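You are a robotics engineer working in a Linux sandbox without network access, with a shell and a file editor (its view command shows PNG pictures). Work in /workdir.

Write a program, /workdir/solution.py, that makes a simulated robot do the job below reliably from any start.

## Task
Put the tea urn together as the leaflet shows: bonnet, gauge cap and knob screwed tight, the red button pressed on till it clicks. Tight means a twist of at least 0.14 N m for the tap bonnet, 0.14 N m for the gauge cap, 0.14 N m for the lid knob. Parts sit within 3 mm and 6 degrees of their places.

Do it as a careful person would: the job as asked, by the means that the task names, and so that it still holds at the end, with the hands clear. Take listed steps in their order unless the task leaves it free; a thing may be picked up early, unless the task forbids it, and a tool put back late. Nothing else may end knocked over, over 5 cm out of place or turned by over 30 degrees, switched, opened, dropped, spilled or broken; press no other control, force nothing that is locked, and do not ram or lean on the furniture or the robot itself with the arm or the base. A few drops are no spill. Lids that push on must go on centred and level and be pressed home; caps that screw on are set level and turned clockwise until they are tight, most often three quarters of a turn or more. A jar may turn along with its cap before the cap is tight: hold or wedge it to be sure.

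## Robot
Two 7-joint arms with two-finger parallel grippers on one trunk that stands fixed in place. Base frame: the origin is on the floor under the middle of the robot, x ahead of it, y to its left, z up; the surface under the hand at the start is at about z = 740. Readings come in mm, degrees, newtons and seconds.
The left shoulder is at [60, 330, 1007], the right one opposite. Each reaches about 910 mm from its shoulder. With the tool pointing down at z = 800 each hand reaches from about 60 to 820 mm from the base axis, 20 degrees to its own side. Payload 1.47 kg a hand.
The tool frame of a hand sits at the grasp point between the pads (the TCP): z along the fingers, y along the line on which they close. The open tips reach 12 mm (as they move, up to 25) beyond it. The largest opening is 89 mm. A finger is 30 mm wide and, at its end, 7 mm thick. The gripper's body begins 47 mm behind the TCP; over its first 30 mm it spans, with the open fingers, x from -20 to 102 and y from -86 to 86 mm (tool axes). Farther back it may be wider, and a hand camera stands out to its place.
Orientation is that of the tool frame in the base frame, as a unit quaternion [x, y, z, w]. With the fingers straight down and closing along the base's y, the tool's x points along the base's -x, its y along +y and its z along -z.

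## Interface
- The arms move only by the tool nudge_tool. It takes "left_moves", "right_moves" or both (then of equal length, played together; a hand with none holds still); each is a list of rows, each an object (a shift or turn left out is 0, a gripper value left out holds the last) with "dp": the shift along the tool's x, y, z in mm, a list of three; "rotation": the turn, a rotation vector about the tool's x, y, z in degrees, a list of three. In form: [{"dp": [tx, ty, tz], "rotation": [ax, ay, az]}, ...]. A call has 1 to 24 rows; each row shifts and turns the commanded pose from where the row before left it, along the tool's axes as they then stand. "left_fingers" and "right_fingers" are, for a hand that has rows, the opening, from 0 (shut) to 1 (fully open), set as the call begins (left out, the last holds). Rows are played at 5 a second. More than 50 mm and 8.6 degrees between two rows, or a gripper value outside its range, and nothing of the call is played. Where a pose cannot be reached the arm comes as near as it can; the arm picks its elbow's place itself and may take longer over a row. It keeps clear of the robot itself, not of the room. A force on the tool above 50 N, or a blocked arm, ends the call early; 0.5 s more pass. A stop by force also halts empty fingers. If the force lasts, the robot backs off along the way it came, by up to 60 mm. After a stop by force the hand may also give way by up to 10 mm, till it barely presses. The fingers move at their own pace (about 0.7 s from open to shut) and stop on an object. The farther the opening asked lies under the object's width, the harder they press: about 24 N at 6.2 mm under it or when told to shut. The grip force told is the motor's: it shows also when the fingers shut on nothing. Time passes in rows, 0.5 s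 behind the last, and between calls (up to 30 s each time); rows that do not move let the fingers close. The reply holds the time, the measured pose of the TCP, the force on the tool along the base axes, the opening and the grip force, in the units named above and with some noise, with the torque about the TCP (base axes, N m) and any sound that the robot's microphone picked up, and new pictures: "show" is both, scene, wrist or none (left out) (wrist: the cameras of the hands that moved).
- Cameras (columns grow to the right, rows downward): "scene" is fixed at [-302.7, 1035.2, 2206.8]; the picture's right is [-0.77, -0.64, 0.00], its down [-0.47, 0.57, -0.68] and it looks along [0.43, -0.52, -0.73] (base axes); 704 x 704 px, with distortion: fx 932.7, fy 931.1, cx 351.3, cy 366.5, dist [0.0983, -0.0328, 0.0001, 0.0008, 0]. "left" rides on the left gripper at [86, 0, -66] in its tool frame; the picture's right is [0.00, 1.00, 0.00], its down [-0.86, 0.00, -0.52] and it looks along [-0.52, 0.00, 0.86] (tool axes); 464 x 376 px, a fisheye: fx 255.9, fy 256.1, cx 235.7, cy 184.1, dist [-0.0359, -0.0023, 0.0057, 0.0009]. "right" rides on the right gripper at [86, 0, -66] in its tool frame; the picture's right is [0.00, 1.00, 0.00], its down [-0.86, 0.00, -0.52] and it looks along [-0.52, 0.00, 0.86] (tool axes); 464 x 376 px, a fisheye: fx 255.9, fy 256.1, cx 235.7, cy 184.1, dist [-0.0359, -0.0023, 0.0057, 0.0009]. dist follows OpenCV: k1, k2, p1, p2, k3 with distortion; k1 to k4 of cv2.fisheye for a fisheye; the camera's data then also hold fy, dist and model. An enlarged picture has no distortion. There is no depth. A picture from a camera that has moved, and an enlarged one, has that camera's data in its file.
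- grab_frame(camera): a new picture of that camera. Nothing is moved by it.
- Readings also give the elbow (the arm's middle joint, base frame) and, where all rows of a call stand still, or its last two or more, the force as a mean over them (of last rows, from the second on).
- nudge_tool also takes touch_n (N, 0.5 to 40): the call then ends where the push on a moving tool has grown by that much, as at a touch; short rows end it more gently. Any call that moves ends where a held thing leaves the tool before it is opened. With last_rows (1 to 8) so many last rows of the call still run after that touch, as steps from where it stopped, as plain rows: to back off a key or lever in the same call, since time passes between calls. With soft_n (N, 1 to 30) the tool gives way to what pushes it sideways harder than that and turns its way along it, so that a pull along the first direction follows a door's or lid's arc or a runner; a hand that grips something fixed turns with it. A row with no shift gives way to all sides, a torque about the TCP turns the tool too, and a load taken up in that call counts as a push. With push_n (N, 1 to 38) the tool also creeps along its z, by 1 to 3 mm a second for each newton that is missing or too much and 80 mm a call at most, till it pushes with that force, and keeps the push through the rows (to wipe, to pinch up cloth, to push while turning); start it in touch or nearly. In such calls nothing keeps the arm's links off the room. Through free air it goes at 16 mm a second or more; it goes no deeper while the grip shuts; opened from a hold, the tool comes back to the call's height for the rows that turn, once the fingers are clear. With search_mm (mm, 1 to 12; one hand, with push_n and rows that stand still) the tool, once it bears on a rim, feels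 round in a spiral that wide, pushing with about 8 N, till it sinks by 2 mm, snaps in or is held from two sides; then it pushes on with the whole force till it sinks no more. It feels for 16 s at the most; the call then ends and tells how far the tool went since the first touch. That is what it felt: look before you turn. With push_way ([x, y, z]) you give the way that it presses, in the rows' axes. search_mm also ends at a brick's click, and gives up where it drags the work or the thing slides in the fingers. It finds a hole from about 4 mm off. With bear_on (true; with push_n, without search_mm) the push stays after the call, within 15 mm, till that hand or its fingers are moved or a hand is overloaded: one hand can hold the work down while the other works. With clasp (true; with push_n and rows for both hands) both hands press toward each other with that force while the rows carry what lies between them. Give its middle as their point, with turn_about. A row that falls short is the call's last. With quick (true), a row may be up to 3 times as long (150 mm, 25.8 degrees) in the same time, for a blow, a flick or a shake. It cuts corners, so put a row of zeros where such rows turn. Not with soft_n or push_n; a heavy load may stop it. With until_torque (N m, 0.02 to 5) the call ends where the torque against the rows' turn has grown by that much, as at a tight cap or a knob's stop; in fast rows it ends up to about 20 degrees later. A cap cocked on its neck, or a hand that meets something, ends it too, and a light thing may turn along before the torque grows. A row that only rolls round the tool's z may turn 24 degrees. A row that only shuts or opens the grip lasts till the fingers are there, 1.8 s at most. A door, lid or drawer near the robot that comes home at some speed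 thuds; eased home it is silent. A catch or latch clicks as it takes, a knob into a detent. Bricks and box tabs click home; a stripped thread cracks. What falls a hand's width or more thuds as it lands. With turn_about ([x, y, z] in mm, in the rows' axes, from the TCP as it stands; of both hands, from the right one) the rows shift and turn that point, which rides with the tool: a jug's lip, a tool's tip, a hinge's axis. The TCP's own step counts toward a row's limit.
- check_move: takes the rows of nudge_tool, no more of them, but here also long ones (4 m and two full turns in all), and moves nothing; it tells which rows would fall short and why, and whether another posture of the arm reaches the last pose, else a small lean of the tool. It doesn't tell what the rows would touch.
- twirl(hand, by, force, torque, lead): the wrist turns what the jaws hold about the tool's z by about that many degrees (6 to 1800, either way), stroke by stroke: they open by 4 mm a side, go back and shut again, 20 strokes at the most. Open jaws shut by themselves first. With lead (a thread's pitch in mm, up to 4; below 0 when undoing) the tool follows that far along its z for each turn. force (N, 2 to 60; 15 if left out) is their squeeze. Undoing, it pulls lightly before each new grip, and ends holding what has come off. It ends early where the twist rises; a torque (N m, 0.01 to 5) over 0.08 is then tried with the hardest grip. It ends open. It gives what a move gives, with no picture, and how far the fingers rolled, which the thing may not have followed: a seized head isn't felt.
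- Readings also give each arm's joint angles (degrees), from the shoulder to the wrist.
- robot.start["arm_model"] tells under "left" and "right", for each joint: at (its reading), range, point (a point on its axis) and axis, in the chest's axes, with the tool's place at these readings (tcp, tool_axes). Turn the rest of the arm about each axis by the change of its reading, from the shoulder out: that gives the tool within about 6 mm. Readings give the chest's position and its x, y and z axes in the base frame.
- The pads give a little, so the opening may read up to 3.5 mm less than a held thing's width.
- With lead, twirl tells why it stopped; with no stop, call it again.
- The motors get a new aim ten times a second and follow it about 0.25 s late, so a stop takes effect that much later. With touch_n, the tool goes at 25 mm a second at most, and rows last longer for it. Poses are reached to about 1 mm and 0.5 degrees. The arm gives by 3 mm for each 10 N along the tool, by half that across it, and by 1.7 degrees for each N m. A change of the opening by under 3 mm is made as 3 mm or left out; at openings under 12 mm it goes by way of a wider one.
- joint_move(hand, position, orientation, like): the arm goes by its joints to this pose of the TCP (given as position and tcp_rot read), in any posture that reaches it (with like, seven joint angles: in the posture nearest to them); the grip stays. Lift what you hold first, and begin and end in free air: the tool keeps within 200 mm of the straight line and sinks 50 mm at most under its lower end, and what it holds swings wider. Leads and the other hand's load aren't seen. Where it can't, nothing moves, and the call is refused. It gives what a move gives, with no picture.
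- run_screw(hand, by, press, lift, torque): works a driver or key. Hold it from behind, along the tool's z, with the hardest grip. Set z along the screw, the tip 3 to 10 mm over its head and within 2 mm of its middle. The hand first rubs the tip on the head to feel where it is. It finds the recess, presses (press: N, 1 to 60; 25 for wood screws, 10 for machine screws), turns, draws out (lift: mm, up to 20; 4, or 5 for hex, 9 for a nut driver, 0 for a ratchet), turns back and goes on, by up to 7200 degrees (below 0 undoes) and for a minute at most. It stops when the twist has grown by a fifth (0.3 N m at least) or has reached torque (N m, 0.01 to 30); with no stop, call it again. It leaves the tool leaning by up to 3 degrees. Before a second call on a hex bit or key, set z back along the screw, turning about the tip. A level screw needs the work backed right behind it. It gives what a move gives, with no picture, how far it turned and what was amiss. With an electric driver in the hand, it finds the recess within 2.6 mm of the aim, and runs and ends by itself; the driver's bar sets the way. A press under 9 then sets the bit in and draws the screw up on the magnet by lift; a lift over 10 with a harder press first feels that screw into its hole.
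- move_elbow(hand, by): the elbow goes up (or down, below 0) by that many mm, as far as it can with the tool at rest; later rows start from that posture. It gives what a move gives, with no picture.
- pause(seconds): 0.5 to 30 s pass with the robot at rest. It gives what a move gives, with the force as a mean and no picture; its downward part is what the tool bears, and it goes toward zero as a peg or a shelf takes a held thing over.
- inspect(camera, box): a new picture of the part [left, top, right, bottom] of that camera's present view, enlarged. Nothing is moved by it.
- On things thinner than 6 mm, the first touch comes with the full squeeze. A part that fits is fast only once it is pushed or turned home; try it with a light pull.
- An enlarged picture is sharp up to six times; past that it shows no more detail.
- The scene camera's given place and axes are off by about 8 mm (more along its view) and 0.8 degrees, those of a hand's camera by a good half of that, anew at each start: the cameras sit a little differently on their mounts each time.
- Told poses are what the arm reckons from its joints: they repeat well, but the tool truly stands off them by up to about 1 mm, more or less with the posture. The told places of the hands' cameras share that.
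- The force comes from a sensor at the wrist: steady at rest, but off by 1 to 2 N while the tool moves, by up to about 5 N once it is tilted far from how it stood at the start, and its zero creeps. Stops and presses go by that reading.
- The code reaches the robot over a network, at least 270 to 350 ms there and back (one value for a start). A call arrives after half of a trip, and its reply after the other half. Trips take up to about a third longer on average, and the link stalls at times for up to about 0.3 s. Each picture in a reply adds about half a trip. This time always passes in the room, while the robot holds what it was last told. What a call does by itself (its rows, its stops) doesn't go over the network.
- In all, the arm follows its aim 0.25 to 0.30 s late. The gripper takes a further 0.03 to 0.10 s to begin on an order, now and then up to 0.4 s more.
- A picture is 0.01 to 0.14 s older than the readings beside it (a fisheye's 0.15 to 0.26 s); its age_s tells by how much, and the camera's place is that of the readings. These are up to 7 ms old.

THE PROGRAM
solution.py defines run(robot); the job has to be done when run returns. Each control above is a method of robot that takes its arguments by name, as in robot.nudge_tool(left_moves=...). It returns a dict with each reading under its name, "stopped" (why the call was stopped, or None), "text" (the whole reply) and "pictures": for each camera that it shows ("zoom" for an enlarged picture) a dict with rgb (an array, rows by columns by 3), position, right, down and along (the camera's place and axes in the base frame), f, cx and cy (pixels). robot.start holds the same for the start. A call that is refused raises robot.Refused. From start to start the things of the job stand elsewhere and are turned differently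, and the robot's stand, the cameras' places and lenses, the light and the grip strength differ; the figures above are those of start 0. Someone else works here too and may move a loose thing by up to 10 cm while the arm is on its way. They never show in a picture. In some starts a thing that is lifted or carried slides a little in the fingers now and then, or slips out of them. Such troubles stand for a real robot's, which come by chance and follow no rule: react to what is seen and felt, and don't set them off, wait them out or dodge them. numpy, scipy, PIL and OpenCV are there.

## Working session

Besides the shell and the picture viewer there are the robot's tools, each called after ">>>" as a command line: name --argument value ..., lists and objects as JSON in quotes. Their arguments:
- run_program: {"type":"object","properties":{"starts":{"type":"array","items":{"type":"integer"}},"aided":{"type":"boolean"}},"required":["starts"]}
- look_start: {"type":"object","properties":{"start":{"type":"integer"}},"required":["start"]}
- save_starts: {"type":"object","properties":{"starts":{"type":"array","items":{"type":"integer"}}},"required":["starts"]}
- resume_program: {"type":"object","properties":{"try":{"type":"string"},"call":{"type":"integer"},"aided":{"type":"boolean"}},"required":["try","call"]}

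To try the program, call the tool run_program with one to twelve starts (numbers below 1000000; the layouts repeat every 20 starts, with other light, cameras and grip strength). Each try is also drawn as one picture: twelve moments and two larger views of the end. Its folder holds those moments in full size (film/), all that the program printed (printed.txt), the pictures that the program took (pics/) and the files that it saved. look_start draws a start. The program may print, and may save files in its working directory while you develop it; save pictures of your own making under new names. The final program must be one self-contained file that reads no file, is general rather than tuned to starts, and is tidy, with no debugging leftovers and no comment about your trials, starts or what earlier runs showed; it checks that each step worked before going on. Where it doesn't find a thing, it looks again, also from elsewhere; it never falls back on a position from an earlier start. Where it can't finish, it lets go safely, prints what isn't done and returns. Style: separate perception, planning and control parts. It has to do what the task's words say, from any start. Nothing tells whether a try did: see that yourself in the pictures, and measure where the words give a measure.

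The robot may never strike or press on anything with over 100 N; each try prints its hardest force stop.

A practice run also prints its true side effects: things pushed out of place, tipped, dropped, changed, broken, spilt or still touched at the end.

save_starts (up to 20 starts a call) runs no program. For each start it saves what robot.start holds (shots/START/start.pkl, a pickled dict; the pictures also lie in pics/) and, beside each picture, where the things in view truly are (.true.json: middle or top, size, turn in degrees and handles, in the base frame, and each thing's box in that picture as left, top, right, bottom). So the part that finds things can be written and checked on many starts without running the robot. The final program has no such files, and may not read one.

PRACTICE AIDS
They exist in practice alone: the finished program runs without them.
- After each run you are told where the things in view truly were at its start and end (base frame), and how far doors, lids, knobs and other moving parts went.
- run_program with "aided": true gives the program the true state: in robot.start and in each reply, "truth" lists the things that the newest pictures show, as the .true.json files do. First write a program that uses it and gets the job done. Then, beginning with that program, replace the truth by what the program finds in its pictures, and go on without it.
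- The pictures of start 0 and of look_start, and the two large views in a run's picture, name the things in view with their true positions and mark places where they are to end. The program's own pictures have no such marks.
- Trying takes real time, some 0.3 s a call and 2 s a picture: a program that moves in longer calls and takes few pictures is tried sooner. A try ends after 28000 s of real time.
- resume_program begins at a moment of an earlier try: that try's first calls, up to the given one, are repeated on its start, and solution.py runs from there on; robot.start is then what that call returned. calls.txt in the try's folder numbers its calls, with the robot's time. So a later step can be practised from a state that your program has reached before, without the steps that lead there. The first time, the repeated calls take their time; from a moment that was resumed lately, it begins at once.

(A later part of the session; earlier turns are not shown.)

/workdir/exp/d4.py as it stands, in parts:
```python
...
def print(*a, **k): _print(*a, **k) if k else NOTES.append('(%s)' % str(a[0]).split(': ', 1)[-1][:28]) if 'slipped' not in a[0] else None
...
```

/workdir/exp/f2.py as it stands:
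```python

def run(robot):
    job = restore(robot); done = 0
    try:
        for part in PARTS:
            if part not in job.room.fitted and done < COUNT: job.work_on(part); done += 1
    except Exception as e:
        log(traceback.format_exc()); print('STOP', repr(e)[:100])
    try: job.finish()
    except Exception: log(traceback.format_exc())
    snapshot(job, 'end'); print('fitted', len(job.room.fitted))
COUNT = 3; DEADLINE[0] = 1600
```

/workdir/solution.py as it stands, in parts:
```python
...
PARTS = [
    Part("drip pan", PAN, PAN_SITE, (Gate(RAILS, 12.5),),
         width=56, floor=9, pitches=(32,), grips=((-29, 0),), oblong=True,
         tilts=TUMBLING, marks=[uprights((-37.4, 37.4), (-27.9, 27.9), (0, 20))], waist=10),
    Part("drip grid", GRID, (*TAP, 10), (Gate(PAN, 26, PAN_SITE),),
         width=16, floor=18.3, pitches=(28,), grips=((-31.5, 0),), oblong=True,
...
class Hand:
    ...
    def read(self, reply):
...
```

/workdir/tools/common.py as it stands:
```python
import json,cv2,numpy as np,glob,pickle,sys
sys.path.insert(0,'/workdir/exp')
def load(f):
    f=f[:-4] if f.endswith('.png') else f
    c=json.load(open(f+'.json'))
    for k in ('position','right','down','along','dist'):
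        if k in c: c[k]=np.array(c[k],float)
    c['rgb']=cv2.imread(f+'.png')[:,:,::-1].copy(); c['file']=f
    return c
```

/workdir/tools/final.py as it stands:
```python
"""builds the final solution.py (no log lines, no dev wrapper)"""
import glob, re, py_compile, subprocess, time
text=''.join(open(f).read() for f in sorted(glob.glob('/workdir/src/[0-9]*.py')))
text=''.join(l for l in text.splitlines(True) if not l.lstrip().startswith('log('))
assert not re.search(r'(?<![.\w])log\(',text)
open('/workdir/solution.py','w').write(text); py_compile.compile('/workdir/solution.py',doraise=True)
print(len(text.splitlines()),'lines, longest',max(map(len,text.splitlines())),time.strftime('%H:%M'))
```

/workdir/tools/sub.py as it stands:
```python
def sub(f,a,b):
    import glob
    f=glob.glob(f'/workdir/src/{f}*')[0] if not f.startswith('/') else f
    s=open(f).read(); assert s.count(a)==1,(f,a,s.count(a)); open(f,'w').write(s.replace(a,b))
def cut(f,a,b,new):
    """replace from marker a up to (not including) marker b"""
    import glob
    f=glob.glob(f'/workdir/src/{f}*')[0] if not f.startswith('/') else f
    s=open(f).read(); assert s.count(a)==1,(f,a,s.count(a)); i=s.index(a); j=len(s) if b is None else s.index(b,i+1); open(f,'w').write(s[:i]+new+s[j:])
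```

```bash
cd /workdir; python3 tools/final.py; head -30 tools/mock.py; python3 -m pyflakes solution.py 2>&1 | head; sed -n 1,280p solution.py
```

```text
2450 lines, longest 139 05:06
"""dry run of solution.py with a kinematic fake robot and stubbed perception: mock.py START..."""
import sys,os,time; sys.path.insert(0,'/workdir/tools')
from common import *
from scipy.spatial.transform import Rotation as Ro
def main(S):
    os.makedirs(f'/tmp/mock{S}',exist_ok=True); os.chdir(f'/tmp/mock{S}')
    for f in glob.glob('*'): os.remove(f)
    G={'__name__':'sol'}; exec(compile(open('/workdir/solution.py').read(),'/workdir/solution.py','exec'),G)
    shift,turn,Block,Ground,place_of=[G[k] for k in 'shift turn Block Ground place_of'.split()]
    T={}
    for c in ('scene','left','right'):
        for t in json.load(open(f'/workdir/shots/{S}/pics/000_{c}.true.json'))['things']: T[t['name']]=t
    urn=shift(*(np.array(T['tea urn']['centre'][:2])+[50,18]),740)
    X,Y=np.meshgrid(np.arange(100,1000,5.),np.arange(-800,800,5.)); P=np.dstack([X,Y,0*X+745])-place_of(urn)*(1,1,0)
    class Chart:
        def __init__(s,*a): pass
        def backdrop(s,things): return np.zeros((4,4)),np.zeros((4,4)),np.zeros((4,4))
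        def newcomers(s,*a): return [],[]
        def unknown(s,things): return (Ground(np.minimum(Block((195,400),(58,525),(0,1e4)).distance(P),Block((-150,250),(-1000,-560),(0,1e4)).distance(P)),(100,-800),5.),Ground(-Block((-265,420),(-1200,560),(-1e4,1e4)).distance(P),(100,-800),5.))
    spare=iter([(330,-80),(330,80),(330,160)]); L={}
    for p in G['PARTS']:
        t=T.get(p.name); L[p]=shift(*t['centre'][:2],740+p.stands)@turn(z=t['yaw']+90) if t else shift(urn[0,3]+next(spare)[1]/4,urn[1,3]+150*(-1 if p.name[:2] in('ga','li','ur','se') else 1),740+p.stands)
    G.update(Chart=Chart,find_rim=lambda *a:urn,calibrate=lambda v,u:(np.eye(4),urn,.9),find_parts=lambda c,parts,*a:{p:L[p] for p in parts},refine=lambda v,sh,pose,*a,**k:(pose,.9))
    jobs=[]; init=G['Job'].__init__
    def new(s,*a): jobs.append(s); init(s,*a)
    G['Job'].__init__=new
    cur=[None]; wo=G['Job'].work_on
    def work(s,part): cur[0]=part; R.turned=0; return wo(s,part)
    ap=G["Job"].approach
    def appr(s,part,*a): cur[0]=part; return ap(s,part,*a)
python3.13: No module named pyflakes
"""Puts the tea urn together in the leaflet's order.

Parts of this file: geometry, models, perception, planning, control, the job.
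Units are mm, degrees, newtons and N m. A pose is a 4 x 4 matrix in the base frame.
"""
import itertools
import math
from dataclasses import dataclass, field, replace
from functools import cached_property

import cv2
import numpy as np
from scipy.optimize import linear_sum_assignment
from scipy.spatial.transform import Rotation

# ======================================================================================
# Geometry
# ======================================================================================

UP = np.array([0.0, 0.0, 1.0])


def shift(x=0.0, y=0.0, z=0.0):
    pose = np.eye(4)
    pose[:3, 3] = x, y, z
    return pose


def turn(x=0.0, y=0.0, z=0.0):
    """The turn given by a rotation vector in degrees."""
    pose = np.eye(4)
    pose[:3, :3] = cv2.Rodrigues(np.radians([x, y, z]))[0]
    return pose


def turn_towards(first, second, share=1.0):
    """This share of the shortest turn from one direction to another."""
    axis = np.cross(first, second)
    return turn(*(share * math.degrees(math.atan2(norm(axis), first @ second)) * unit(axis)))


def nudge(values):
    """The pose of six values: a shift and a rotation vector."""
    return shift(*values[:3]) @ turn(*values[3:6])


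def about(point, pose):
    """The same motion with this point for its origin."""
    return shift(*point) @ pose @ shift(*np.negative(point))


def inverse(pose):
    return np.linalg.inv(pose)


def apply(pose, points):
    return np.asarray(points, float) @ pose[:3, :3].T + pose[:3, 3]


def place_of(pose):
    return pose[:3, 3].copy()


def rotation_of(pose):
    return np.degrees(Rotation.from_matrix(pose[:3, :3]).as_rotvec())


def yaw_of(pose):
    return math.degrees(math.atan2(pose[1, 0], pose[0, 0]))


def tilt_of(pose):
    return math.degrees(math.acos(np.clip(pose[2, 2], -1, 1)))


def wrap(angle, period=360.0):
    return (angle + period / 2) % period - period / 2


def norm(vector):
    return float(np.linalg.norm(vector))


def unit(vectors):
    return vectors / (np.linalg.norm(vectors, axis=-1, keepdims=True) + 1e-12)


def apart(points, gap):
    """These points without those that lie within this gap of an earlier one."""
    chosen = []
    for point in points:
        if all(norm(point - other) > gap for other in chosen):
            chosen.append(point)
    return chosen


def blend(first, second, share):
    """The pose that lies this share of the straight way from one pose to another."""
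    pose = first @ turn(*(share * rotation_of(inverse(first) @ second)))
    pose[:3, 3] = (1 - share) * first[:3, 3] + share * second[:3, 3]
    return pose


def mismatch(first, second):
    """How far two poses are apart, a degree counting as a millimetre and a half."""
    return max(norm((first - second)[:3, 3]), 1.5 * norm(rotation_of(inverse(first) @ second)))


def line(first, last, step, swivel=8.0):
    """Poses along the straight way, at most a step and a swivel apart, the first left out."""
    count = math.ceil(max(norm((last - first)[:3, 3]) / step, norm(rotation_of(inverse(first) @ last)) / swivel, 1))
    return [blend(first, last, (i + 1) / count) for i in range(count)]


def retrace(poses, step):
    """Poses along the way through these ones, at most a step apart, the first left out."""
    return [pose for first, last in zip(poses, poses[1:]) for pose in line(first, last, step)]


def attitude(yaw, pitch=0.0):
    """Fingers down. At yaw 0 the camera is on the robot's side; pitch leans the hand to that side."""
    return turn(z=yaw) @ turn(y=180 - pitch)


@dataclass(frozen=True)
class Tube:
    """An upright cylinder, hollow if it has an inner radius."""
    outer: float
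    low: float
    high: float
    inner: float = 0.0
    at: tuple = (0.0, 0.0)

    def distance(self, points):
        radius = np.hypot(points[..., 0] - self.at[0], points[..., 1] - self.at[1])
        across = np.maximum(radius - self.outer, self.inner - radius) if self.inner else radius - self.outer
        along = np.maximum(self.low - points[..., 2], points[..., 2] - self.high)
        return np.hypot(np.maximum(across, 0), np.maximum(along, 0)) + np.minimum(np.maximum(across, along), 0)

    def outline(self, eye):
        """Its two flanks, as an eye at this place sees them."""
        towards = eye[:2] - self.at
        lean = math.acos(min(1.0, self.outer / max(norm(towards), 1e-6)))
        angles = math.atan2(towards[1], towards[0]) + np.array([-lean, lean])
        sides = np.add(self.at, self.outer * np.stack([np.cos(angles), np.sin(angles)], axis=1))
        return np.vstack([segment((*side, self.low), (*side, self.high)) for side in sides])

    def skin(self, step):
        return np.vstack([circle(self.outer, z, self.at, step)[:, :3] for z in spaced(self.low, self.high, step)])


@dataclass(frozen=True)
class Block:
    """A box given by its spans along x, y and z."""
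    x: tuple
    y: tuple
    z: tuple

    def distance(self, points):
        spans = np.sort([self.x, self.y, self.z])
        beyond = np.maximum(spans[:, 0] - points, points - spans[:, 1])
        return np.linalg.norm(np.maximum(beyond, 0), axis=-1) + np.minimum(beyond.max(axis=-1), 0)

    def skin(self, step):
        points = np.array(list(itertools.product(*(spaced(*span, step) for span in (self.x, self.y, self.z)))))
        return points[self.distance(points) > -1e-6]


@dataclass(frozen=True)
class Puck:
    """An upright cylinder with rounded edges. One that is open below stands on something else."""
    outer: float
    low: float
    high: float
    rounding: float
    open_below: bool = False

    def distance(self, points):
        core = Tube(self.outer - self.rounding, self.low + self.rounding, self.high - self.rounding)
        return core.distance(points) - self.rounding

    def skin(self, step):
        return Tube(self.outer, self.low, self.high).skin(step)

    def outline(self, eye):
        edges = [Tube(self.outer, self.low + self.rounding, self.high - self.rounding).outline(eye)]
        for end, side in [(self.high, 1), (self.low, -1)][:2 - self.open_below]:
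            rows = circle(self.outer, end)
            outward, towards = rows[:, :3] * (1, 1, 0) / self.outer, eye - rows[:, :3]
            slope = np.arctan(-(towards * outward).sum(axis=1) / (towards[:, 2] + 1e-9))
            rows[:, :3] = outward * (self.outer - self.rounding * (1 - np.cos(slope)))[:, None]
            rows[:, 2] = end + self.rounding * (np.sin(slope) - side)
            edges.append(rows[side * slope > 0])
        return np.vstack(edges)


@dataclass(frozen=True)
class Ground:
    """Things of unknown height, given by each cell's distance from the ground that they cover."""
    gaps: np.ndarray
    corner: tuple
    step: float

    def distance(self, points):
        cells = ((points[:, :2] - self.corner) / self.step).astype(int)
        columns, rows = np.clip(cells, 0, np.array(self.gaps.shape[::-1]) - 1).T
        return self.gaps[rows, columns]

    def shared_with(self, other):
        """The ground that both cover."""
        return self if other is None else replace(self, gaps=np.maximum(self.gaps, other.gaps))


def spaced(first, last, step):
    return np.linspace(first, last, math.ceil(abs(last - first) / step) + 1)


def circle(radius, z, at=(0.0, 0.0), step=None):
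    """Edge points of a level circle, as rows of place and direction."""
    count = math.ceil(2 * math.pi * radius / step) if step else int(24 + radius)
    angle = np.arange(count) * 2 * math.pi / count
    cos, sin = np.cos(angle), np.sin(angle)
    return np.stack([at[0] + radius * cos, at[1] + radius * sin, 0 * cos + z, -sin, cos, 0 * cos], axis=1)


def segment(first, last):
    first, last = np.array(first, float), np.array(last, float)
    count = int(4 + norm(last - first) / 4)
    shares = np.linspace(0.1, 0.9, count)[:, None]
    return np.hstack([first + shares * (last - first), np.tile(unit(last - first), (count, 1))])


def rectangle(x, y, z):
    corners = [(x[0], y[0], z), (x[1], y[0], z), (x[1], y[1], z), (x[0], y[1], z)]
    return np.vstack([segment(corners[i - 1], corners[i]) for i in range(4)])


def uprights(xs, ys, z):
    return np.vstack([segment((x, y, z[0]), (x, y, z[1])) for x in xs for y in ys])


@dataclass(frozen=True)
class Shape:
    """Solids (they hide things and are kept clear of) and the edges that show in pictures.

    Pucks show their outlines, and the tubes listed as rounds their flanks, wherever the eye is.
    """
    solids: list
    edges: list = ()
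    rounds: list = ()

    def distance(self, points):
        return np.min([solid.distance(points) for solid in self.solids], axis=0)

    def skin(self, step=8.0):
        return np.vstack([solid.skin(step) for solid in self.solids])

    @cached_property
    def size(self):
        """How far it reaches from its origin."""
        return float(np.linalg.norm(self.skin(40), axis=1).max())

    def outline(self, eye):
        """The edge points that an eye at this place in the shape's frame would look for."""
        pucks = [solid for solid in self.solids if isinstance(solid, Puck)]
        return np.vstack([*self.edges, *(body.outline(eye) for body in (*pucks, *self.rounds))])

    def hides(self, points, eye):
        """Which points this shape hides from the eye, all in its own frame."""
        ways = unit(eye - points)
        ends = np.linalg.norm(eye - points, axis=1) - 5
        gone, hidden = np.full(len(points), 1.0), np.zeros(len(points), bool)
        for _ in range(40):
            clear = self.distance(points + gone[:, None] * ways)
            hidden |= (clear < -0.15) & (gone < ends)
            gone += np.maximum(clear, 0.7)
        return hidden


# ======================================================================================
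```

```bash
cd /workdir; cp solution.py exp/final_a.py; (timeout 200 python3 tools/mock.py 3 14 2>&1 | tail -8 | cut -c1-200); cat > /tmp/unused.py <<'EOF'
import ast,re,collections
src=open('/workdir/solution.py').read(); t=ast.parse(src)
words=collections.Counter(re.findall(r'[A-Za-z_]\w*',src))
for n in ast.walk(t):
    if isinstance(n,(ast.FunctionDef,ast.ClassDef)) and words[n.name]<2: print('unused def',n.name)
    if isinstance(n,ast.FunctionDef):
        st=[x.id for x in ast.walk(n) if isinstance(x,ast.Name) and isinstance(x.ctx,ast.Store)]
        ld={x.id for x in ast.walk(n) if isinstance(x,ast.Name) and isinstance(x.ctx,ast.Load)}
        for s in set(st)-ld-{'_'}: print('unused local',n.name,s)
        for a in n.args.args:
            if a.arg not in ld and a.arg!='self': print('unused arg',n.name,a.arg)
for n in t.body:
    if isinstance(n,ast.Assign):
        for x in ast.walk(n):
            if isinstance(x,ast.Name) and isinstance(x.ctx,ast.Store) and words[x.id]<2: print('unused global',x.id)
EOF
python3 /tmp/unused.py; grep -n "open(\|truth\|pickle\|imwrite\|time\.\|\bstart [0-9]\|trial run\|earlier run" solution.py | head -20
```

```text
                                                      ~~^^^^^^^^
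  File "/workdir/solution.py", line 2412, in work_on
    self.set_down(plan.release @ inverse(plan.in_part))
    ~~~~~~~~~~~~~^^^^^^^^^^^^^^^^^^^^^^^^^^^^^^^^^^^^^^
  File "/workdir/tools/mock.py", line 38, in setd
    TR=G['TR'][0]; c=G['apply'](L[p],(0,0,p.height/2)); T[p.name]=dict(name=p.name,centre=list(c),tilt=t,yaw=0); return sd(s,pose)
       ~^^^^^^
KeyError: 'TR'
unused global TAP_PLUNGER
unused global TAP_SPRING
unused global TAP_BONNET
unused global TAP_BUTTON
unused global GAUGE_CAP
unused global PUMP_STEM
unused global LEAF_BASKET
unused global FILTER_DISC
unused global SPREADER
unused global SEALING_RING
unused global URN_LID
unused global LID_KNOB
1146:    def is_open(self, point):
2187:            changed, covered = ([place for place in places if room.is_open(place)]
```

```bash
cd /workdir; cat src/10_models.py; sed -n 30,45p tools/mock.py
```

```text
# ======================================================================================
# Models: the urn, its parts and the hand
# ======================================================================================

TABLE = 740.0

# The urn's frame lies on the table under the middle of its body; the tap points along -x.
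TAP, GAUGE, MIDDLE = (-140.0, 0.0), (0.0, -110.0), (0.0, 0.0)
TAP_TOP, GAUGE_TOP, SOCKET_TOP, RIM_TOP, LEDGE = 145.0, 256.0, 125.0, 251.0, 232.5


def both(span):
    return span, (-span[1], -span[0])


def mouth(outer, inner, top, depth, at=MIDDLE):
    wall = Tube(outer, top - depth, top, inner, at)
    return Shape([wall], [circle(outer, top, at), circle(inner, top, at)], [wall])


def hub_disc(radius, height):
    hub = Tube(9, 3, height, 5)
    return Shape([Tube(radius, 0, 3, 5), hub], [circle(radius, 3), circle(9, height), circle(5, height)], [hub])


PLATE = Shape(
    [Block((-186, 85), (-84, 84), (0, 6))] + [Block((-178, -101), y, (6, 12)) for y in both((29.9, 34))],
    [segment((-186, -84, z), (-186, 84, z)) for z in (0, 6)]
    + [segment((-186, y, 6), (-60, y, 6)) for y in (-84, 84)])
RAILS = Shape(
    PLATE.solids,
    PLATE.edges[1:] + [segment((-178, y, 11.6), (-101, y, 11.6)) for y in (-34, -30, 30, 34)]
    + [uprights([-178.2], (-34.2, -29.8, 29.8, 34.2), (7, 11))])
TAP_MOUTH = mouth(12.6, 9.9, TAP_TOP, 17, TAP)
GAUGE_MOUTH = mouth(10.5, 7.9, GAUGE_TOP, 16, GAUGE)
GAUGE_SOCKET = mouth(10.5, 7.9, SOCKET_TOP, 16, GAUGE)
RIM = Shape([Tube(83.5, 228, RIM_TOP, 81), Tube(83.5, 228, LEDGE, 72)], [circle(83.5, RIM_TOP), circle(72, LEDGE)])
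BODY = Shape(
    [*RIM.solids, Tube(75, 0, 110), Tube(75, 110, LEDGE, 72),
     Tube(12.6, 112, TAP_TOP, 9.9, TAP), Tube(6, 98, 112, 0, TAP), Block((-130, -70), (-7, 7), (116, 130)),
     Tube(10.5, 236, GAUGE_TOP, 7.9, GAUGE), Block((-5, 5), (-100, -82), (238, 247)),
     Tube(10.5, 103, SOCKET_TOP, 7.9, GAUGE), Block((-4, 4), (-100, -72), (110, 120))])
URN = Shape([*PLATE.solids, *BODY.solids], [*PLATE.edges, *RIM.edges, *TAP_MOUTH.edges, *GAUGE_MOUTH.edges])

PAN = Shape(
    [Block((-37.4, 37.4), (-27.9, 27.9), (0, 3))]
    + [Block(x, (-27.9, 27.9), (0, 20)) for x in both((34.5, 37.4))]
    + [Block((-37.4, 37.4), y, (0, 20)) for y in both((25, 27.9))],
    [rectangle((-37.4, 37.4), (-27.9, 27.9), z) for z in (0, 20)] + [rectangle((-34.5, 34.5), (-25, 25), 20)])
GRID = Shape(
    [Block((-33.5, 33.5), (-24, 24), (11, 14))]
    + [Block((-33.5, 33.5), y, (0, 14)) for y in both((21, 24))]
    + [Block(x, (-8, 8), (14, 27)) for x in both((29.5, 33.5))],
    [rectangle((-33.5, 33.5), (-24, 24), 14)] + [rectangle(x, (-8, 8), 27) for x in both((29.5, 33.5))]
    + [rectangle((-33.5, 33.5), y, 0) for y in both((21, 24))]
    + [segment((x, -21, 11), (x, 21, 11)) for x in (-33.5, 33.5)]
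    + [uprights((-33.5, 33.5), (-24, -21, 21, 24), (0, 12)), uprights((-33, -29.5, 29.5, 33), (-8, 8), (15, 27))])
PLUNGER = Shape([Puck(8.2, 0, 12, 0.1), Puck(4.05, 11, 46, 1.4, open_below=True)])
SPRING = Shape([Puck(7.05, 0.3, 12.5, 0.1)])
BONNET = Shape([Puck(16.9, 0, 16.3, 2)], [circle(4.7, 16.3)])
BUTTON = Shape([Puck(10.9, 0, 14, 1.6)])
GLASS = Shape([Tube(6, 0, 155, 3)], [circle(6, 155), circle(3.2, 155), circle(6, 0)], [Tube(6, 0, 155)])
HOLDER_TOP = 35.0
HOLDER = Shape([Block((-25, 25), (-25, 25), (0, HOLDER_TOP))], [rectangle((-25, 25), (-25, 25), HOLDER_TOP)])
CAP = Shape([Puck(15, 0, 27.8, 1.3)])
STEM = Shape([Tube(25, 0, 5), Tube(13, 52, 55), Tube(4.5, 0, 118), Tube(3, 0, 122)],
             [circle(25, 5), circle(13, 55), circle(3, 122)], [Tube(4.5, 12, 52), Tube(4.5, 55, 118)])
BASKET = Shape([Tube(55, 0, 45, 53), Tube(55, 0, 3.5, 5)], [circle(55, 45), circle(4.9, 3.5), circle(55, 0)])
RING = Shape([Tube(79.5, 0, 10, 72)], [circle(radius, z) for radius in (72, 79.5) for z in (0, 10)])
LID = Shape([Tube(79.7, 0, 3), Tube(40, 0, 14), Tube(10, 0, 29), Tube(2.5, 0, 39)],
            [circle(79.7, 3), circle(10, 29), circle(2.5, 39)], [Tube(10, 19, 29), Tube(2.5, 29, 39)])
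KNOB = Shape([Puck(18, 0, 22, 2)])

# The upper ends of fitted parts that others go over, in the parts' own frames.
PLUNGER_TIP = Shape([Puck(4.05, 28, 46, 1.4, open_below=True)])
STEM_TIP = Shape([Tube(4.5, 100, 118), Tube(3, 100, 122)], [circle(3, 122)], [Tube(4.5, 104, 118)])
STUD = Shape(LID.solids[2:], LID.edges[1:], LID.rounds)


@dataclass(frozen=True)
class Gate:
    """Something that a part has to pass on its way down."""
    shape: Shape
    level: float                    # how high the part's foot is when the two meet
    place: tuple = (0.0, 0.0, 0.0)  # of the shape, in the urn's frame


@dataclass(frozen=True, eq=False)
class Part:
    """A part of the urn. Its frame lies in the middle of its foot."""
    name: str
    shape: Shape
    site: tuple            # where its foot belongs, in the urn's frame
    gates: tuple
    width: float           # what the pads take between them
    floor: float           # how far down on it the finger tips may reach
    pitches: tuple         # how far the hand may lean while it holds it
    grips: tuple = ((0.0, 0.0),)
    oblong: bool = False
    colour: str = None     # for telling it from things of like shape
    stands: float = 0.0    # height of its foot above the table while it waits
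    drop: float = 0.0      # how far above its site the fingers have to let it go
    snaps: bool = False
    thread: float = 0.0    # how far it sinks as it is screwed on
    lead: float = 2.0      # how far it sinks with each turn
    push: float = 4.0      # how hard it is pressed down as it is tightened
    aside: float = 0.0     # how far it is held away from the camera so that its gates show beside it
    tilts: tuple = (0,)    # how it may lie after a fall, turned about its x
    leans: tuple = ()      # how it may also come to jam in its holder or lean on it
    marks: list = ()       # more edges, which tell these ways apart
    waist: float = None    # where along its z it is held to be turned upright
    either_way: bool = False   # its two ends are alike

    @cached_property
    def skin(self):
        return self.shape.skin()

    @cached_property
    def all_round(self):
        return replace(self.shape, edges=[*self.shape.edges, *self.marks])

    def lying(self, tilt, roll=0):
        """Its pose on a level ground, turned about x and then y, its middle over the origin."""
        pose = turn(y=roll) @ turn(x=tilt) @ shift(z=-self.height / 2)
        jammed = max(self.stands, HOLDER_TOP - 180 / tilt) if self.stands and 0 < tilt < 45 else 0.0
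        return shift(z=jammed - apply(pose, self.skin)[:, 2].min()) @ pose

    @property
    def propped(self):
        """Tilts and rolls with which it may lean on something."""
        rolls = [(tilt, 22) for tilt in (0, 180)] if self.oblong else []
        return rolls + [(tilt + more, 0) for tilt in self.tilts for more in (-22, 22) if 0 < tilt + more < 180]

    @cached_property
    def girth(self):
        """How wide it is along its x at the waist."""
        skin = self.shape.skin(1.5)
        return float(np.ptp(skin[abs(skin[:, 2] - self.waist) < 1, 0]))

    @property
    def tipping(self):
        """The tilt from which it would surely still fall back onto its foot."""
        return 0.6 * math.degrees(math.atan2(self.skin[:, 1].max(), self.height / 2))

    @property
    def fastens(self):
        return bool(self.thread) or self.snaps

    @property
    def sign(self):
        """The shape that it is found by on the table."""
        return HOLDER if self.stands else self.shape

    @property
    def radius(self):
        return float(np.hypot(*self.skin[:, :2].T).max())

    @property
    def height(self):
        return float(self.skin[:, 2].max())

    @property
    def rest(self):
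        """How high its foot is at the end of the way down."""
        return self.site[2] + self.drop + self.thread

    @property
    def hover(self):
        """Where it is held, from its site, while the hand looks at both."""
        foot = 290 if self.aside and self.site[:2] == MIDDLE else max(54, self.gates[0].level + 12 + 0.4 * self.radius)
        return np.array([-30.0 * self.oblong, 0, foot - self.site[2]])

    @property
    def over(self):
        """How high its foot is as it comes in over its site."""
        return max(self.gates[0].level, RIM_TOP if self.aside else 0) + 11

    @property
    def entry(self):
        """From where the hand comes to that place: the pan and its grid go in under the tap."""
        return np.array([-32.0 * self.oblong, 0, 0])


PAN_SITE, PLUNGER_SITE, STEM_SITE, LID_SITE = (*TAP, 6), (*TAP, 122), (*MIDDLE, 110), (*MIDDLE, 242.7)
OVER_STEM, INTO_RIM = (Gate(STEM_TIP, 232, STEM_SITE),), (Gate(RIM, RIM_TOP),)
LEANING, ANY_LEAN, TUMBLING = (10, 18), (0, 12, 24), (0, 90, 180)
PARTS = [
    Part("drip pan", PAN, PAN_SITE, (Gate(RAILS, 12.5),),
         width=56, floor=9, pitches=(32,), grips=((-29, 0),), oblong=True,
         tilts=TUMBLING, marks=[uprights((-37.4, 37.4), (-27.9, 27.9), (0, 20))], waist=10),
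    Part("drip grid", GRID, (*TAP, 10), (Gate(PAN, 26, PAN_SITE),),
         width=16, floor=18.3, pitches=(28,), grips=((-31.5, 0),), oblong=True,
         tilts=(*TUMBLING, 141), marks=[segment((-33.5, y, 11), (33.5, y, 11)) for y in (-21, 21)], waist=13),
    Part("tap plunger", PLUNGER, PLUNGER_SITE, (Gate(TAP_MOUTH, TAP_TOP),),
         width=8, floor=30, pitches=LEANING,
         tilts=(0, 97), waist=28),
    Part("tap spring", SPRING, (*TAP, 134), (Gate(PLUNGER_TIP, 168, PLUNGER_SITE),),
         width=14, floor=5, pitches=LEANING, drop=8,
         tilts=(0, 90), marks=[circle(5.4, z) for z in (0.3, 12.5)] + [circle(7.05, z) for z in (2.5, 5, 7.5, 10)], waist=6.4,
         either_way=True),
    Part("tap bonnet", BONNET, (*TAP, 136), (Gate(PLUNGER_TIP, 156, PLUNGER_SITE), Gate(TAP_MOUTH, TAP_TOP)),
         width=34, floor=2.5, pitches=LEANING, colour="black", thread=6,
         tilts=TUMBLING, marks=[circle(12.9, 0)], waist=8),
    Part("red tap button", BUTTON, (*TAP, 159), (Gate(PLUNGER_TIP, 168, PLUNGER_SITE),),
         width=22, floor=3, pitches=LEANING, colour="red", snaps=True,
         tilts=TUMBLING, marks=[circle(4.2, 0)], waist=7),
    Part("gauge tube", GLASS, (*GAUGE, 116), (Gate(GAUGE_MOUTH, GAUGE_TOP), Gate(GAUGE_SOCKET, SOCKET_TOP)),
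         width=12, floor=141, pitches=(*ANY_LEAN, 36), stands=5, drop=3, aside=14,
         tilts=(0, 90), leans=(5, 10, 15, 20, 101, 106, 112), marks=[circle(3.2, 0)], waist=151.5, either_way=True),
    Part("gauge cap", CAP, (*GAUGE, 248), (Gate(GAUGE_MOUTH, GAUGE_TOP + 0.4),),
         width=30, floor=12, pitches=ANY_LEAN, colour="blue", thread=6,
         tilts=TUMBLING, marks=[circle(10.9, 0)], waist=14),
    Part("pump stem", STEM, STEM_SITE, INTO_RIM,
         width=9, floor=100, pitches=ANY_LEAN,
         tilts=(0, 100), marks=[circle(25, 0), circle(13, 52)], waist=85),
    Part("leaf basket", BASKET, (*MIDDLE, 165), OVER_STEM,
         width=5, floor=34, pitches=(0,), grips=((0, 53), (0, -53)), drop=15, aside=60),
    Part("white filter disc", hub_disc(49, 32), (*MIDDLE, 169), OVER_STEM,
         width=18, floor=17, pitches=(0, 12), aside=55),
    Part("water spreader", hub_disc(57, 16), (*MIDDLE, 210), OVER_STEM,
         width=18, floor=5, pitches=(0, 12), aside=60),
    Part("sealing ring", RING, (*MIDDLE, LEDGE), INTO_RIM,
         width=9, floor=5, pitches=(0,), grips=((0, 75), (0, -75)), drop=15),
    Part("urn lid", LID, LID_SITE, INTO_RIM,
         width=20, floor=19, pitches=(0, 12), aside=35),
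    Part("lid knob", KNOB, (*MIDDLE, 271.5), (Gate(STUD, 281.5, LID_SITE),),
         width=36, floor=5, pitches=ANY_LEAN, colour="black", thread=5, lead=1.25, push=14,
         tilts=TUMBLING, marks=[circle(3.1, 0)], waist=11),
]
(DRIP_PAN, DRIP_GRID, TAP_PLUNGER, TAP_SPRING, TAP_BONNET, TAP_BUTTON, GAUGE_TUBE, GAUGE_CAP, PUMP_STEM,
 LEAF_BASKET, FILTER_DISC, SPREADER, SEALING_RING, URN_LID, LID_KNOB) = PARTS

# The robot's own stand, from the table's level under its middle, and an arm's base under its shoulder.
PLATFORM = Shape([Block((-300, 155), (-700, 700), (-100, 0))])
ARM_BASE = Shape([Tube(85, 0, 340)])

FULL_OPENING = 88.8
PAD_HALF_WIDTH = 16.0


def tip_reach(gap):
    """How far the finger tips reach beyond the TCP: they swing on links 55 mm long."""
    return math.sqrt(55 ** 2 - (35.5 - (FULL_OPENING - gap) / 2) ** 2) - 30.0


def gripper_shape(gap):
    """The gripper, in the tool frame."""
    tip, side = tip_reach(gap), gap / 2
    solids = [Block((-26, 26), (-51, 51), (-85, -47)), Block((-37, 37), (-51, 51), (-185, -85)),
              Block((-56, -32), (-17, 17), (-120, -83))]
    joint, knuckle = np.array([side + 11, tip - 47]), np.array([48 + 0.385 * gap, -44 - 0.34 * gap])
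    solids += [Block((-16, 16), y, (tip - 41, tip)) for y in both((side, side + 7))]
    solids += [Block((-11, 11), y, (tip - 54, tip - 9)) for y in both((side, side + 14))]
    for share in np.linspace(0, 1, 4):
        y, z = joint + share * (knuckle - joint)
        solids += [Block((-10, 10), span, (z - 12, z + 7)) for span in both((y - 7, y + 7))]
    return Shape(solids)


def hand_shape(gap):
    """The gripper with its camera."""
    return Shape([*gripper_shape(gap).solids, Block((90, 110), (-13, 13), (-100, -67)), Block((37, 90), (-13, 13), (-125, -80))])
    def appr(s,part,*a): cur[0]=part; return ap(s,part,*a)
    G["Job"].approach=appr
    WID=[0]; pk=G['Job'].pick
    def pick(s,part,plan): WID[0]=plan.width; return pk(s,part,plan)
    G['Job'].pick=pick
    sd=G['Job'].set_down
    def setd(s,pose):
        p=s.grip.part; t=G['tilt_of'](pose); L[p]=shift(*pose[:2,3],740)@turn(z=G['yaw_of'](pose)) if t<45 else shift(z=740-G['apply'](pose,p.skin)[:,2].min())@pose
        TR=G['TR'][0]; c=G['apply'](L[p],(0,0,p.height/2)); T[p.name]=dict(name=p.name,centre=list(c),tilt=t,yaw=0); return sd(s,pose)
    G['Job'].set_down=setd
    def dropped(p):
        rng=np.random.default_rng(S); L[p]=shift(*L[p][:2,3],740)@turn(z=rng.uniform(0,360))@p.lying(p.tilts[1 if p.stands else rng.integers(1,len(p.tilts))]); G['TR'][0].truth[p.name]=dict(name=p.name,centre=list(G['apply'](L[p],(0,0,p.height/2))),tilt=90,yaw=0,n=0)
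    G.update(find_lying=lambda v,p,pt:(L[p],.9),MOCK_DROP=dropped)
    G['Job'].work_on=work
    class Robot:
        class Refused(Exception): pass
```

```bash
cd /workdir; grep -n "TAP_PLUNGER\|TAP_SPRING\|TAP_BONNET\|TAP_BUTTON\|GAUGE_CAP\|PUMP_STEM\|LEAF_BASKET\|FILTER_DISC\|SPREADER\|SEALING_RING\|URN_LID\|LID_KNOB" exp/dev.py exp/f1.py exp/f2.py exp/d4.py tools/mock.py tools/sumry.py | cut -c1-160 | head; sed -i "s/TR=G\['TR'\]\[0\]; c=G/c=G/" tools/mock.py; cat src/40_control.py src/45_grip.py
```

```text
# ======================================================================================
# Control: one hand with its camera
# ======================================================================================

GIVE = np.array([0.15, 0.15, 0.33])   # mm by which an arm that points down gives for each newton


class Trouble(Exception):
    """A step did not work out; the text says what was seen or felt."""


class Impasse(Exception):
    """There is no safe way to go on."""


class Hand:
    """Moves one arm and keeps its latest readings."""

    def __init__(self, robot, side):
        self.robot, self.side, self.arm = robot, side, Arm(robot.start, side)
        self.sounds = []
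        self.read(robot.start)
        self.aim = self.pose
        self.mount = np.eye(4)
        picture = robot.start["pictures"][side]
        self.lens = View(picture, picture["position"], self.mount)
        self.camera = inverse(self.pose) @ self.lens.told

    def read(self, reply):
        def reading(name):
            return np.array(reply[f"{self.side}_{name}"], float)

        self.pose = shift(*reading("position"))
        self.pose[:3, :3] = Rotation.from_quat(reading("tcp_rot")).as_matrix()
        self.force, self.moment, self.joints = reading("contact_force"), reading("moment"), reading("joint angles")
        self.gap, self.squeeze = float(reading("finger_gap")), float(reading("finger_force"))
        self.stopped = reply["stopped"]
        self.sounds += [line for line in reply["text"].splitlines() if line.startswith("heard")]

    @property
    def falls_short(self):
        return mismatch(self.aim, self.pose) > 1.8 + 0.4 * norm(self.force)

    def call(self, control, **arguments):
        try:
            return getattr(self.robot, control)(**arguments)
        except self.robot.Refused as refusal:
            raise Trouble(f"the robot refused {control}: {refusal}") from refusal

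    def rows_through(self, poses):
        """Rows for these poses, and the way they command. The robot rounds each row, so the next one makes up for that."""
        rows, path = [], [self.aim]
        for pose in poses:
            step = inverse(path[-1]) @ pose
            rows.append({"dp": place_of(step).round(1).tolist(), "rotation": rotation_of(step).round(2).tolist()})
            path.append(path[-1] @ nudge(rows[-1]["dp"] + rows[-1]["rotation"]))
        return rows, path

    def play(self, poses, opening=None, **options):
        """Goes through the poses, a row each. Tells whether something stopped it."""
        if opening is not None:
            options[f"{self.side}_fingers"] = float(np.clip(opening / FULL_OPENING, 0, 1))
        while poses:
            poses = line(self.aim, poses[0], 46, 8.5) + poses[1:]
            (rows, path), poses = self.rows_through(poses[:24]), poses[24:]
            self.read(self.call("nudge_tool", **{f"{self.side}_moves": rows}, **options))
            self.aim = path[-1]
            if self.stopped:
                between = [blend(*pair, share) for pair in zip(path, path[1:]) for share in np.linspace(0, 1, 11)]
                self.aim = min(between, key=lambda pose: mismatch(pose, self.pose))
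            elif self.falls_short:
                self.rest()
            if self.falls_short:
                self.aim = self.pose
            if self.stopped and "left the tool" in self.stopped:
                raise Trouble("it slipped out of the fingers")
            if self.stopped:
                return True
        return False

    def glide(self, poses, **options):
        """Goes through poses at which nothing should be in the way."""
        if self.play(poses, **options):
            raise Trouble(f"the {self.side} hand was stopped: {self.stopped}")

    def move(self, target, step=45.0):
        """Goes straight through free air."""
        for _ in range(3):
            self.glide(line(self.aim, target, step))
            if mismatch(target, self.aim) < 0.2:
                return
        raise Trouble(f"the {self.side} hand can't reach its pose")

    def feel(self, target, force=3.0, step=1.0):
        """Creeps towards a pose. Tells whether it touched something on the way."""
        return self.play(line(self.aim, target, step), touch_n=force)

    def probe(self, poses, force=3.5):
        """Follows the poses until something is in the way. A touch counts once it is felt twice at the same place."""
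        touch = None
        while poses and self.play(poses, touch_n=force):
            if touch is not None and mismatch(touch, self.pose) < 0.8:
                return True
            touch, left = self.pose, mismatch(self.aim, poses[-1])
            poses = [pose for pose in poses if mismatch(pose, poses[-1]) < left - 0.3]
            poses[:1] = line(self.aim, poses[0], 1.0) if poses else []
        return False

    def sink_to(self, target, slow):
        """Comes down to a pose, slowly for the last stretch, unless something is in the way."""
        near = shift(z=slow) @ target
        self.probe(line(self.aim, near, 4) + line(near, target, 1.0), 4.0)

    def feel_for_hole(self, width, force=8.0):
        """Bears down and feels round in a spiral until the held thing sinks."""
        down = (self.aim[:3, :3].T @ -UP).tolist()
        reply = self.call("nudge_tool", **{f"{self.side}_moves": [{"dp": [0, 0, 0]}] * 2}, push_n=force, search_mm=width, push_way=down)
        self.read(reply)
        self.aim = shift(*-self.force * GIVE) @ self.pose
        log('   searched', place_of(self.pose), self.force, reply['text'][-300:].replace('\n', ' / '))
        self.play([shift(z=0.3) @ self.pose])

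    def swing(self, target, joints):
        """Goes by the joints. Where the robot finds no such way, the tool follows the arc row by row."""
        try:
            self.read(self.robot.joint_move(hand=self.side, position=place_of(target).tolist(), like=joints.tolist(),
                                            orientation=Rotation.from_matrix(target[:3, :3]).as_quat().tolist()))
        except self.robot.Refused:
            log('   refused', self.joints, joints, place_of(target), yaw_of(target))
            arc = self.arm.open_arc(self.joints, joints, self.squeeze > 8)
            self.glide(retrace([self.aim, *arc[1:-1], target], 45))
            return self.move(target)
        self.aim = self.pose if self.stopped else target
        if self.stopped:
            raise Trouble(f"the {self.side} arm was stopped: {self.stopped}")

    def set_fingers(self, opening):
        self.play([self.aim], opening)

    def twist(self, axis):
        """The torque that works against a clockwise turn about the upright through this point."""
        return float((self.moment + np.cross((place_of(self.pose) - axis) / 1000, self.force))[2])

    def rest(self, seconds=0.5):
        self.read(self.call("pause", seconds=seconds))

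    def frame(self):
        return self.view(self.call("grab_frame", camera=self.side), self.side)

    def close_up(self, points, margin=8):
        """An enlarged picture around these points."""
        pixels = self.lens.pixels(apply(inverse(self.pose @ self.camera @ self.mount), points))
        size = np.array(self.lens.rgb.shape[1::-1])
        low, high = np.clip(pixels.min(axis=0), 0, size), np.clip(pixels.max(axis=0), 0, size)
        half = np.clip((high - low).max() / 2 + margin, 58, size.min() / 2 - 1)
        middle = np.clip((low + high) / 2, half, size - half)
        box = [float(value) for value in (*(middle - half), *(middle + half))]
        return self.view(self.call("inspect", camera=self.side, box=box), "zoom")

    def view(self, reply, name):
        if f"{self.side}_position" in reply:
            self.read(reply)
        place = place_of(self.pose @ self.camera)
        return View(reply["pictures"][name], place, self.mount, [(gripper_shape(self.gap), self.pose)])

    def rise_to(self, height):
        if height > self.aim[2, 3] + 1:
            self.move(shift(z=height - self.aim[2, 3]) @ self.aim, 15)

    def withdraw(self, target):
        """Goes straight to a pose in freer air, or by the joints where the arm's posture doesn't allow that."""
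        try:
            self.move(target)
        except Trouble:
            joints = self.arm.solve(target, 1.0)
            if self.stopped or joints is None:
                raise
            self.swing(target, joints)

    def follow(self, route, opening=None):
        if route is None:
            raise Trouble(f"the {self.side} hand has no free way")
        up, across, down = route
        for pose in up:
            self.withdraw(pose)
        for pose, joints in across:
            self.swing(pose, joints)
        if opening is not None and abs(self.gap - opening) > 3:
            self.set_fingers(opening)
        for pose in down:
            self.move(pose)

    def travel(self, room, goal, opening=None):
        """Goes up, across at a safe height and down again to the goal."""
        self.follow(plan_route(self.arm, room, self.aim, self.body(), goal, self.body(opening)), opening)

    def carry(self, room, goal, load):
        """Takes a part, given by points all over it, to a goal."""
        body = np.vstack([self.body(), load])
        route = plan_carry(self.arm, room, self.aim, goal, body, load.mean(axis=0))
        log('   carrying', route and ['%.0f/%.0f' % (apply(pose, body)[:, 2].min() - TABLE, norm((apply(pose, load.mean(axis=0)) - place_of(room.urn))[:2])) for pose, _ in route[1]])
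        log('   nearest', route and route[1] and round(min(norm((apply(pose, load.mean(axis=0)) - place_of(room.urn))[:2]) for a, b in zip([self.arm.solve((route[0] or [self.aim])[-1], 0.0)] + [j for _, j in route[1]], route[1]) for pose in self.arm.arc(a, b[1], 20))))
        self.follow(route)

    def body(self, opening=None):
        """Points all over the hand, in the tool frame."""
        return hand_shape(self.gap if opening is None else opening).skin(20)


class Grip:
    """A hand that holds a part, and what it can do with it."""

    def __init__(self, hand, part, held, width):
        self.hand, self.part, self.held, self.width = hand, part, held, width
        self.on_thread = False

    @property
    def pose(self):
        return self.hand.pose @ self.held

    @property
    def foot(self):
        return self.pose[2, 3] - TABLE

    @property
    def load(self):
        return apply(self.held, self.part.skin)

    @property
    def holds(self):
        return max(self.width - 4, 3.2) < self.hand.gap < self.width + 2.5 and self.hand.squeeze > 8

    def make_sure(self):
        if not self.holds:
            raise Trouble(f"the fingers don't hold the {self.part.name}: they stand at {self.hand.gap} mm")

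    def tool_for(self, pose):
        return pose @ inverse(self.held)

    def let_go(self, play=8.0):
        self.hand.set_fingers(self.width + play)

    def pass_gate(self, facing, point, rest, end, fulcrum=None):
        """Lowers the part past a point, towards the height of the end. Where it meets an edge, it tries beside it."""
        hand, level, touches = self.hand, point[2] - TABLE, []
        through = level - min(4.0, (level - rest) / 2)
        for count, peck in enumerate(SIDE_PECKS if self.part.oblong else PECKS):
            aim = point + apply(turn(z=facing), (*peck, 0))
            path = [self.tool_for(foot_pose(facing, aim, height, fulcrum)) for height in descent(level + 3, end, (level, rest))]
            hand.probe(line(hand.aim, path[0], 4) + path[1:])
            log('   gate', level, peck, bool(hand.stopped), place_of(self.pose) - (0, 0, TABLE), hand.force)
            self.make_sure()
            touches.append(self.foot)
            if self.part.thread and self.foot > through and count % 5 == 0:
                hand.feel_for_hole(3 + count // 5)
                aim[:2] = self.pose[:2, 3]
                if self.foot < max(touches) - 1.6:
                    hand.probe(line(hand.aim, shift(z=end - self.foot) @ hand.aim, 1.0))
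                log('   sunk', place_of(self.pose) - (0, 0, TABLE), hand.force)
            if self.foot < through or self.foot < min(max(touches) - 1.6, rest + 2):
                return aim
            hand.move(shift(z=max(level + 3 - self.foot, 2)) @ hand.aim)
        raise Trouble(f"the {self.part.name} meets something {min(touches):.0f} mm above the table")

    def lower(self, facing, points):
        """Lowers the part through all its gates, which lie at these points, until it rests."""
        part, last = self.part, None
        ends = [gate.level + 3 for gate in part.gates[1:]] + [part.rest - (0 if part.drop else 6)]
        for point, end in zip(points, ends):
            last = self.pass_gate(facing, point, part.rest, end, last if last is not None and last[2] - point[2] > 60 else None)

    def hinge_in(self, facing, point):
        """Lowers the near end into a tray, draws it against the tray's near wall and then lets the far end down."""
        hand, ahead, depth = self.hand, turn(z=facing)[:3, 0], point[2] - TABLE - 6
        tipped = Grip(hand, self.part, self.held @ about((self.part.skin[:, 0].min(), 0, 0), turn(y=7)), self.width)
        inside = tipped.pass_gate(facing, point + 3.5 * ahead, self.part.rest, depth)
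        drawn = foot_pose(facing, inside - 6.5 * ahead, depth)
        hand.probe(line(hand.aim, tipped.tool_for(drawn), 1.5))
        hand.probe(line(hand.aim, self.tool_for(drawn), 1.5, 1.0))
        hand.probe(line(hand.aim, shift(z=self.part.rest - 6 - self.foot) @ hand.aim, 1.0))
        log('   hinged', place_of(self.pose) - (0, 0, TABLE), hand.force)

    def slide_to(self, site):
        """Slides the part ahead until it meets its stop, which has to be at its site."""
        ahead = site[:3, 0]
        way, lifted = (place_of(site) - place_of(self.pose)) @ ahead + 8, shift(z=1) @ self.hand.aim
        met = self.hand.probe([lifted, *line(lifted, shift(*way * ahead) @ lifted, 1.0)])
        log('   slid', met, place_of(inverse(site) @ self.pose), self.hand.force)
        if not met or (place_of(site) - place_of(self.pose)) @ ahead > 2.5:
            raise Trouble(f"the {self.part.name} doesn't meet its stop where it should")
        self.hand.move(shift(*-ahead) @ self.hand.aim)

    def press(self, force):
        self.hand.feel(shift(z=-3 - force / 3) @ self.hand.aim, force, 0.5)
        log('   pressed', force, self.foot, self.hand.force, self.hand.sounds)
        self.hand.play([self.hand.pose])

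    def is_fast(self):
        """Tries the part with a light pull, unless it has followed its thread: what it is screwed to might come along."""
        if self.on_thread:
            return True
        start = self.hand.aim
        fast = self.hand.feel(shift(z=5) @ start, 4.0)
        log('   pull', fast, self.foot, self.hand.force)
        self.hand.feel(start, 4.0)
        return fast

    def snap_on(self):
        """Presses the part down, harder each time, until it is heard to click."""
        for force in 16, 22, 30:
            if any("snap" in sound or "click" in sound for sound in self.hand.sounds):
                return
            self.press(force)
        if not self.is_fast():
            raise Trouble(f"the {self.part.name} doesn't click on")


class Screwing:
    """Turns a part that is held on its seat clockwise, stroke by stroke, until it is tight."""

    TIGHT = 0.21    # N m, with a margin over what is asked
    BEARING = 4.0   # N with which the hand bears on the part while that turns freely

    def __init__(self, grip, room):
        self.grip, self.hand, self.part = grip, grip.hand, grip.part
        self.axis, self.base = place_of(grip.pose), grip.hand.aim
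        self.first, self.last = plan_stroke(self.hand.arm, room, self.part, self.base, self.axis)
        self.angle = self.sunk = self.turned = 0.0
        self.free_run = 360 * (self.part.thread - 1.3) / self.part.lead
        log('   window', self.first, self.last)

    def tool(self, angle, depth):
        return shift(z=-depth) @ about(self.axis, turn(z=angle)) @ self.base

    def go(self, angles, depth, **options):
        """Turns through these angles, following the thread down from this depth."""
        poses = [self.tool(angle, depth + self.part.lead * (self.start - angle) / 360) for angle in angles]
        stopped = self.hand.play(poses, **options)
        reached = min(spaced(self.angle, angles[-1], 0.5), key=lambda angle: mismatch(self.tool(angle, depth), self.hand.aim))
        reached = reached if stopped else angles[-1]
        self.turned += self.angle - reached
        self.angle = reached
        return stopped

    def wring(self):
        """Turns on in small steps under the part's full push. Tells whether the twist came to be tight."""
        hand, depth = self.hand, GIVE[2] * self.part.push
        for step in range(12):
            self.go([self.angle - 1.5, self.angle - 3], self.sunk + depth)
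            twist, push = hand.twist(self.axis) - self.idle_twist, hand.force[2] - self.idle_push
            log('   step', self.angle, 'tw %.3f' % twist, hand.force, 'z %.1f' % self.grip.foot)
            if twist > self.TIGHT or (step > 2 and twist < 0.1) or self.angle < self.last - 8:
                return twist > self.TIGHT
            depth += np.clip(0.5 * GIVE[2] * (self.part.push - push), -1, 0.4)
        return False

    def stroke(self):
        """Turns as far as the hand can. Tells whether the part is tight."""
        hand, height = self.hand, self.hand.pose[2, 3]
        self.start, self.idle_twist, self.idle_push = self.angle, hand.twist(self.axis), hand.force[2]
        for _ in range(4):
            spare = max(0.0, self.free_run - self.turned)
            brisk = max(self.angle - spare, self.last) if tilt_of(self.base) > 175 else self.angle
            push = self.BEARING if spare > self.angle - self.last else self.part.push
            stopped = self.go([*spaced(self.angle, brisk, 18)[:-1], *spaced(brisk, self.last, 8.4)], self.sunk + GIVE[2] * push,
                              until_torque=0.13, quick=bool(brisk < self.angle))
            log('   stroke', stopped, self.angle, self.turned, 'z %.1f' % (hand.pose[2, 3] - height), 'tw %.3f %.3f' % (self.idle_twist, hand.twist(self.axis)), hand.force)
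            if (stopped or hand.twist(self.axis) - self.idle_twist > 0.1) and self.wring():
                hand.play([hand.pose])
                return True
            if self.angle < self.last + 5:
                break
        self.sunk = min(self.sunk + height - hand.pose[2, 3], self.part.thread)
        self.grip.on_thread = self.sunk > 1
        return False

    def regrip(self):
        """Lets go, turns back and takes hold again."""
        hand = self.hand
        hand.play([self.tool(self.angle, self.sunk)], self.part.width + 9)
        hand.glide([self.tool(angle, self.sunk) for angle in spaced(self.angle, self.first, 24)], quick=True)
        self.angle = self.first
        hand.set_fingers(0)
        log('   regrip', hand.gap, 'sunk %.2f' % self.sunk, hand.force)
        self.grip.make_sure()

    def run(self):
        while not self.stroke():
            if self.turned > self.free_run + 1200:
                raise Trouble(f"the {self.part.name} doesn't get tight")
            self.regrip()
```

```bash
cd /workdir; cat > /tmp/e2.py <<'EOF'
exec(open('/workdir/tools/sub.py').read())
sub('10','''(DRIP_PAN, DRIP_GRID, TAP_PLUNGER, TAP_SPRING, TAP_BONNET, TAP_BUTTON, GAUGE_TUBE, GAUGE_CAP, PUMP_STEM,
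 LEAF_BASKET, FILTER_DISC, SPREADER, SEALING_RING, URN_LID, LID_KNOB) = PARTS
''','''DRIP_PAN, DRIP_GRID, GAUGE_TUBE = (part for part in PARTS if part.name in ("drip pan", "drip grid", "gauge tube"))
''')
EOF
python3 /tmp/e2.py; python3 tools/final.py; cp solution.py exp/final_a.py; python3 /tmp/unused.py; (timeout 200 python3 tools/mock.py 3 14 2>&1 | tail -8 | cut -c1-200); md5sum solution.py
```

```text
2449 lines, longest 139 05:06
The urn is put together.
mock 3 done 1134 s, 611 calls, cpu 26
The urn is put together.
mock 14 done 1159 s, 634 calls, cpu 31
a1e97490af15921513dcc0fa99f492e1  solution.py
```

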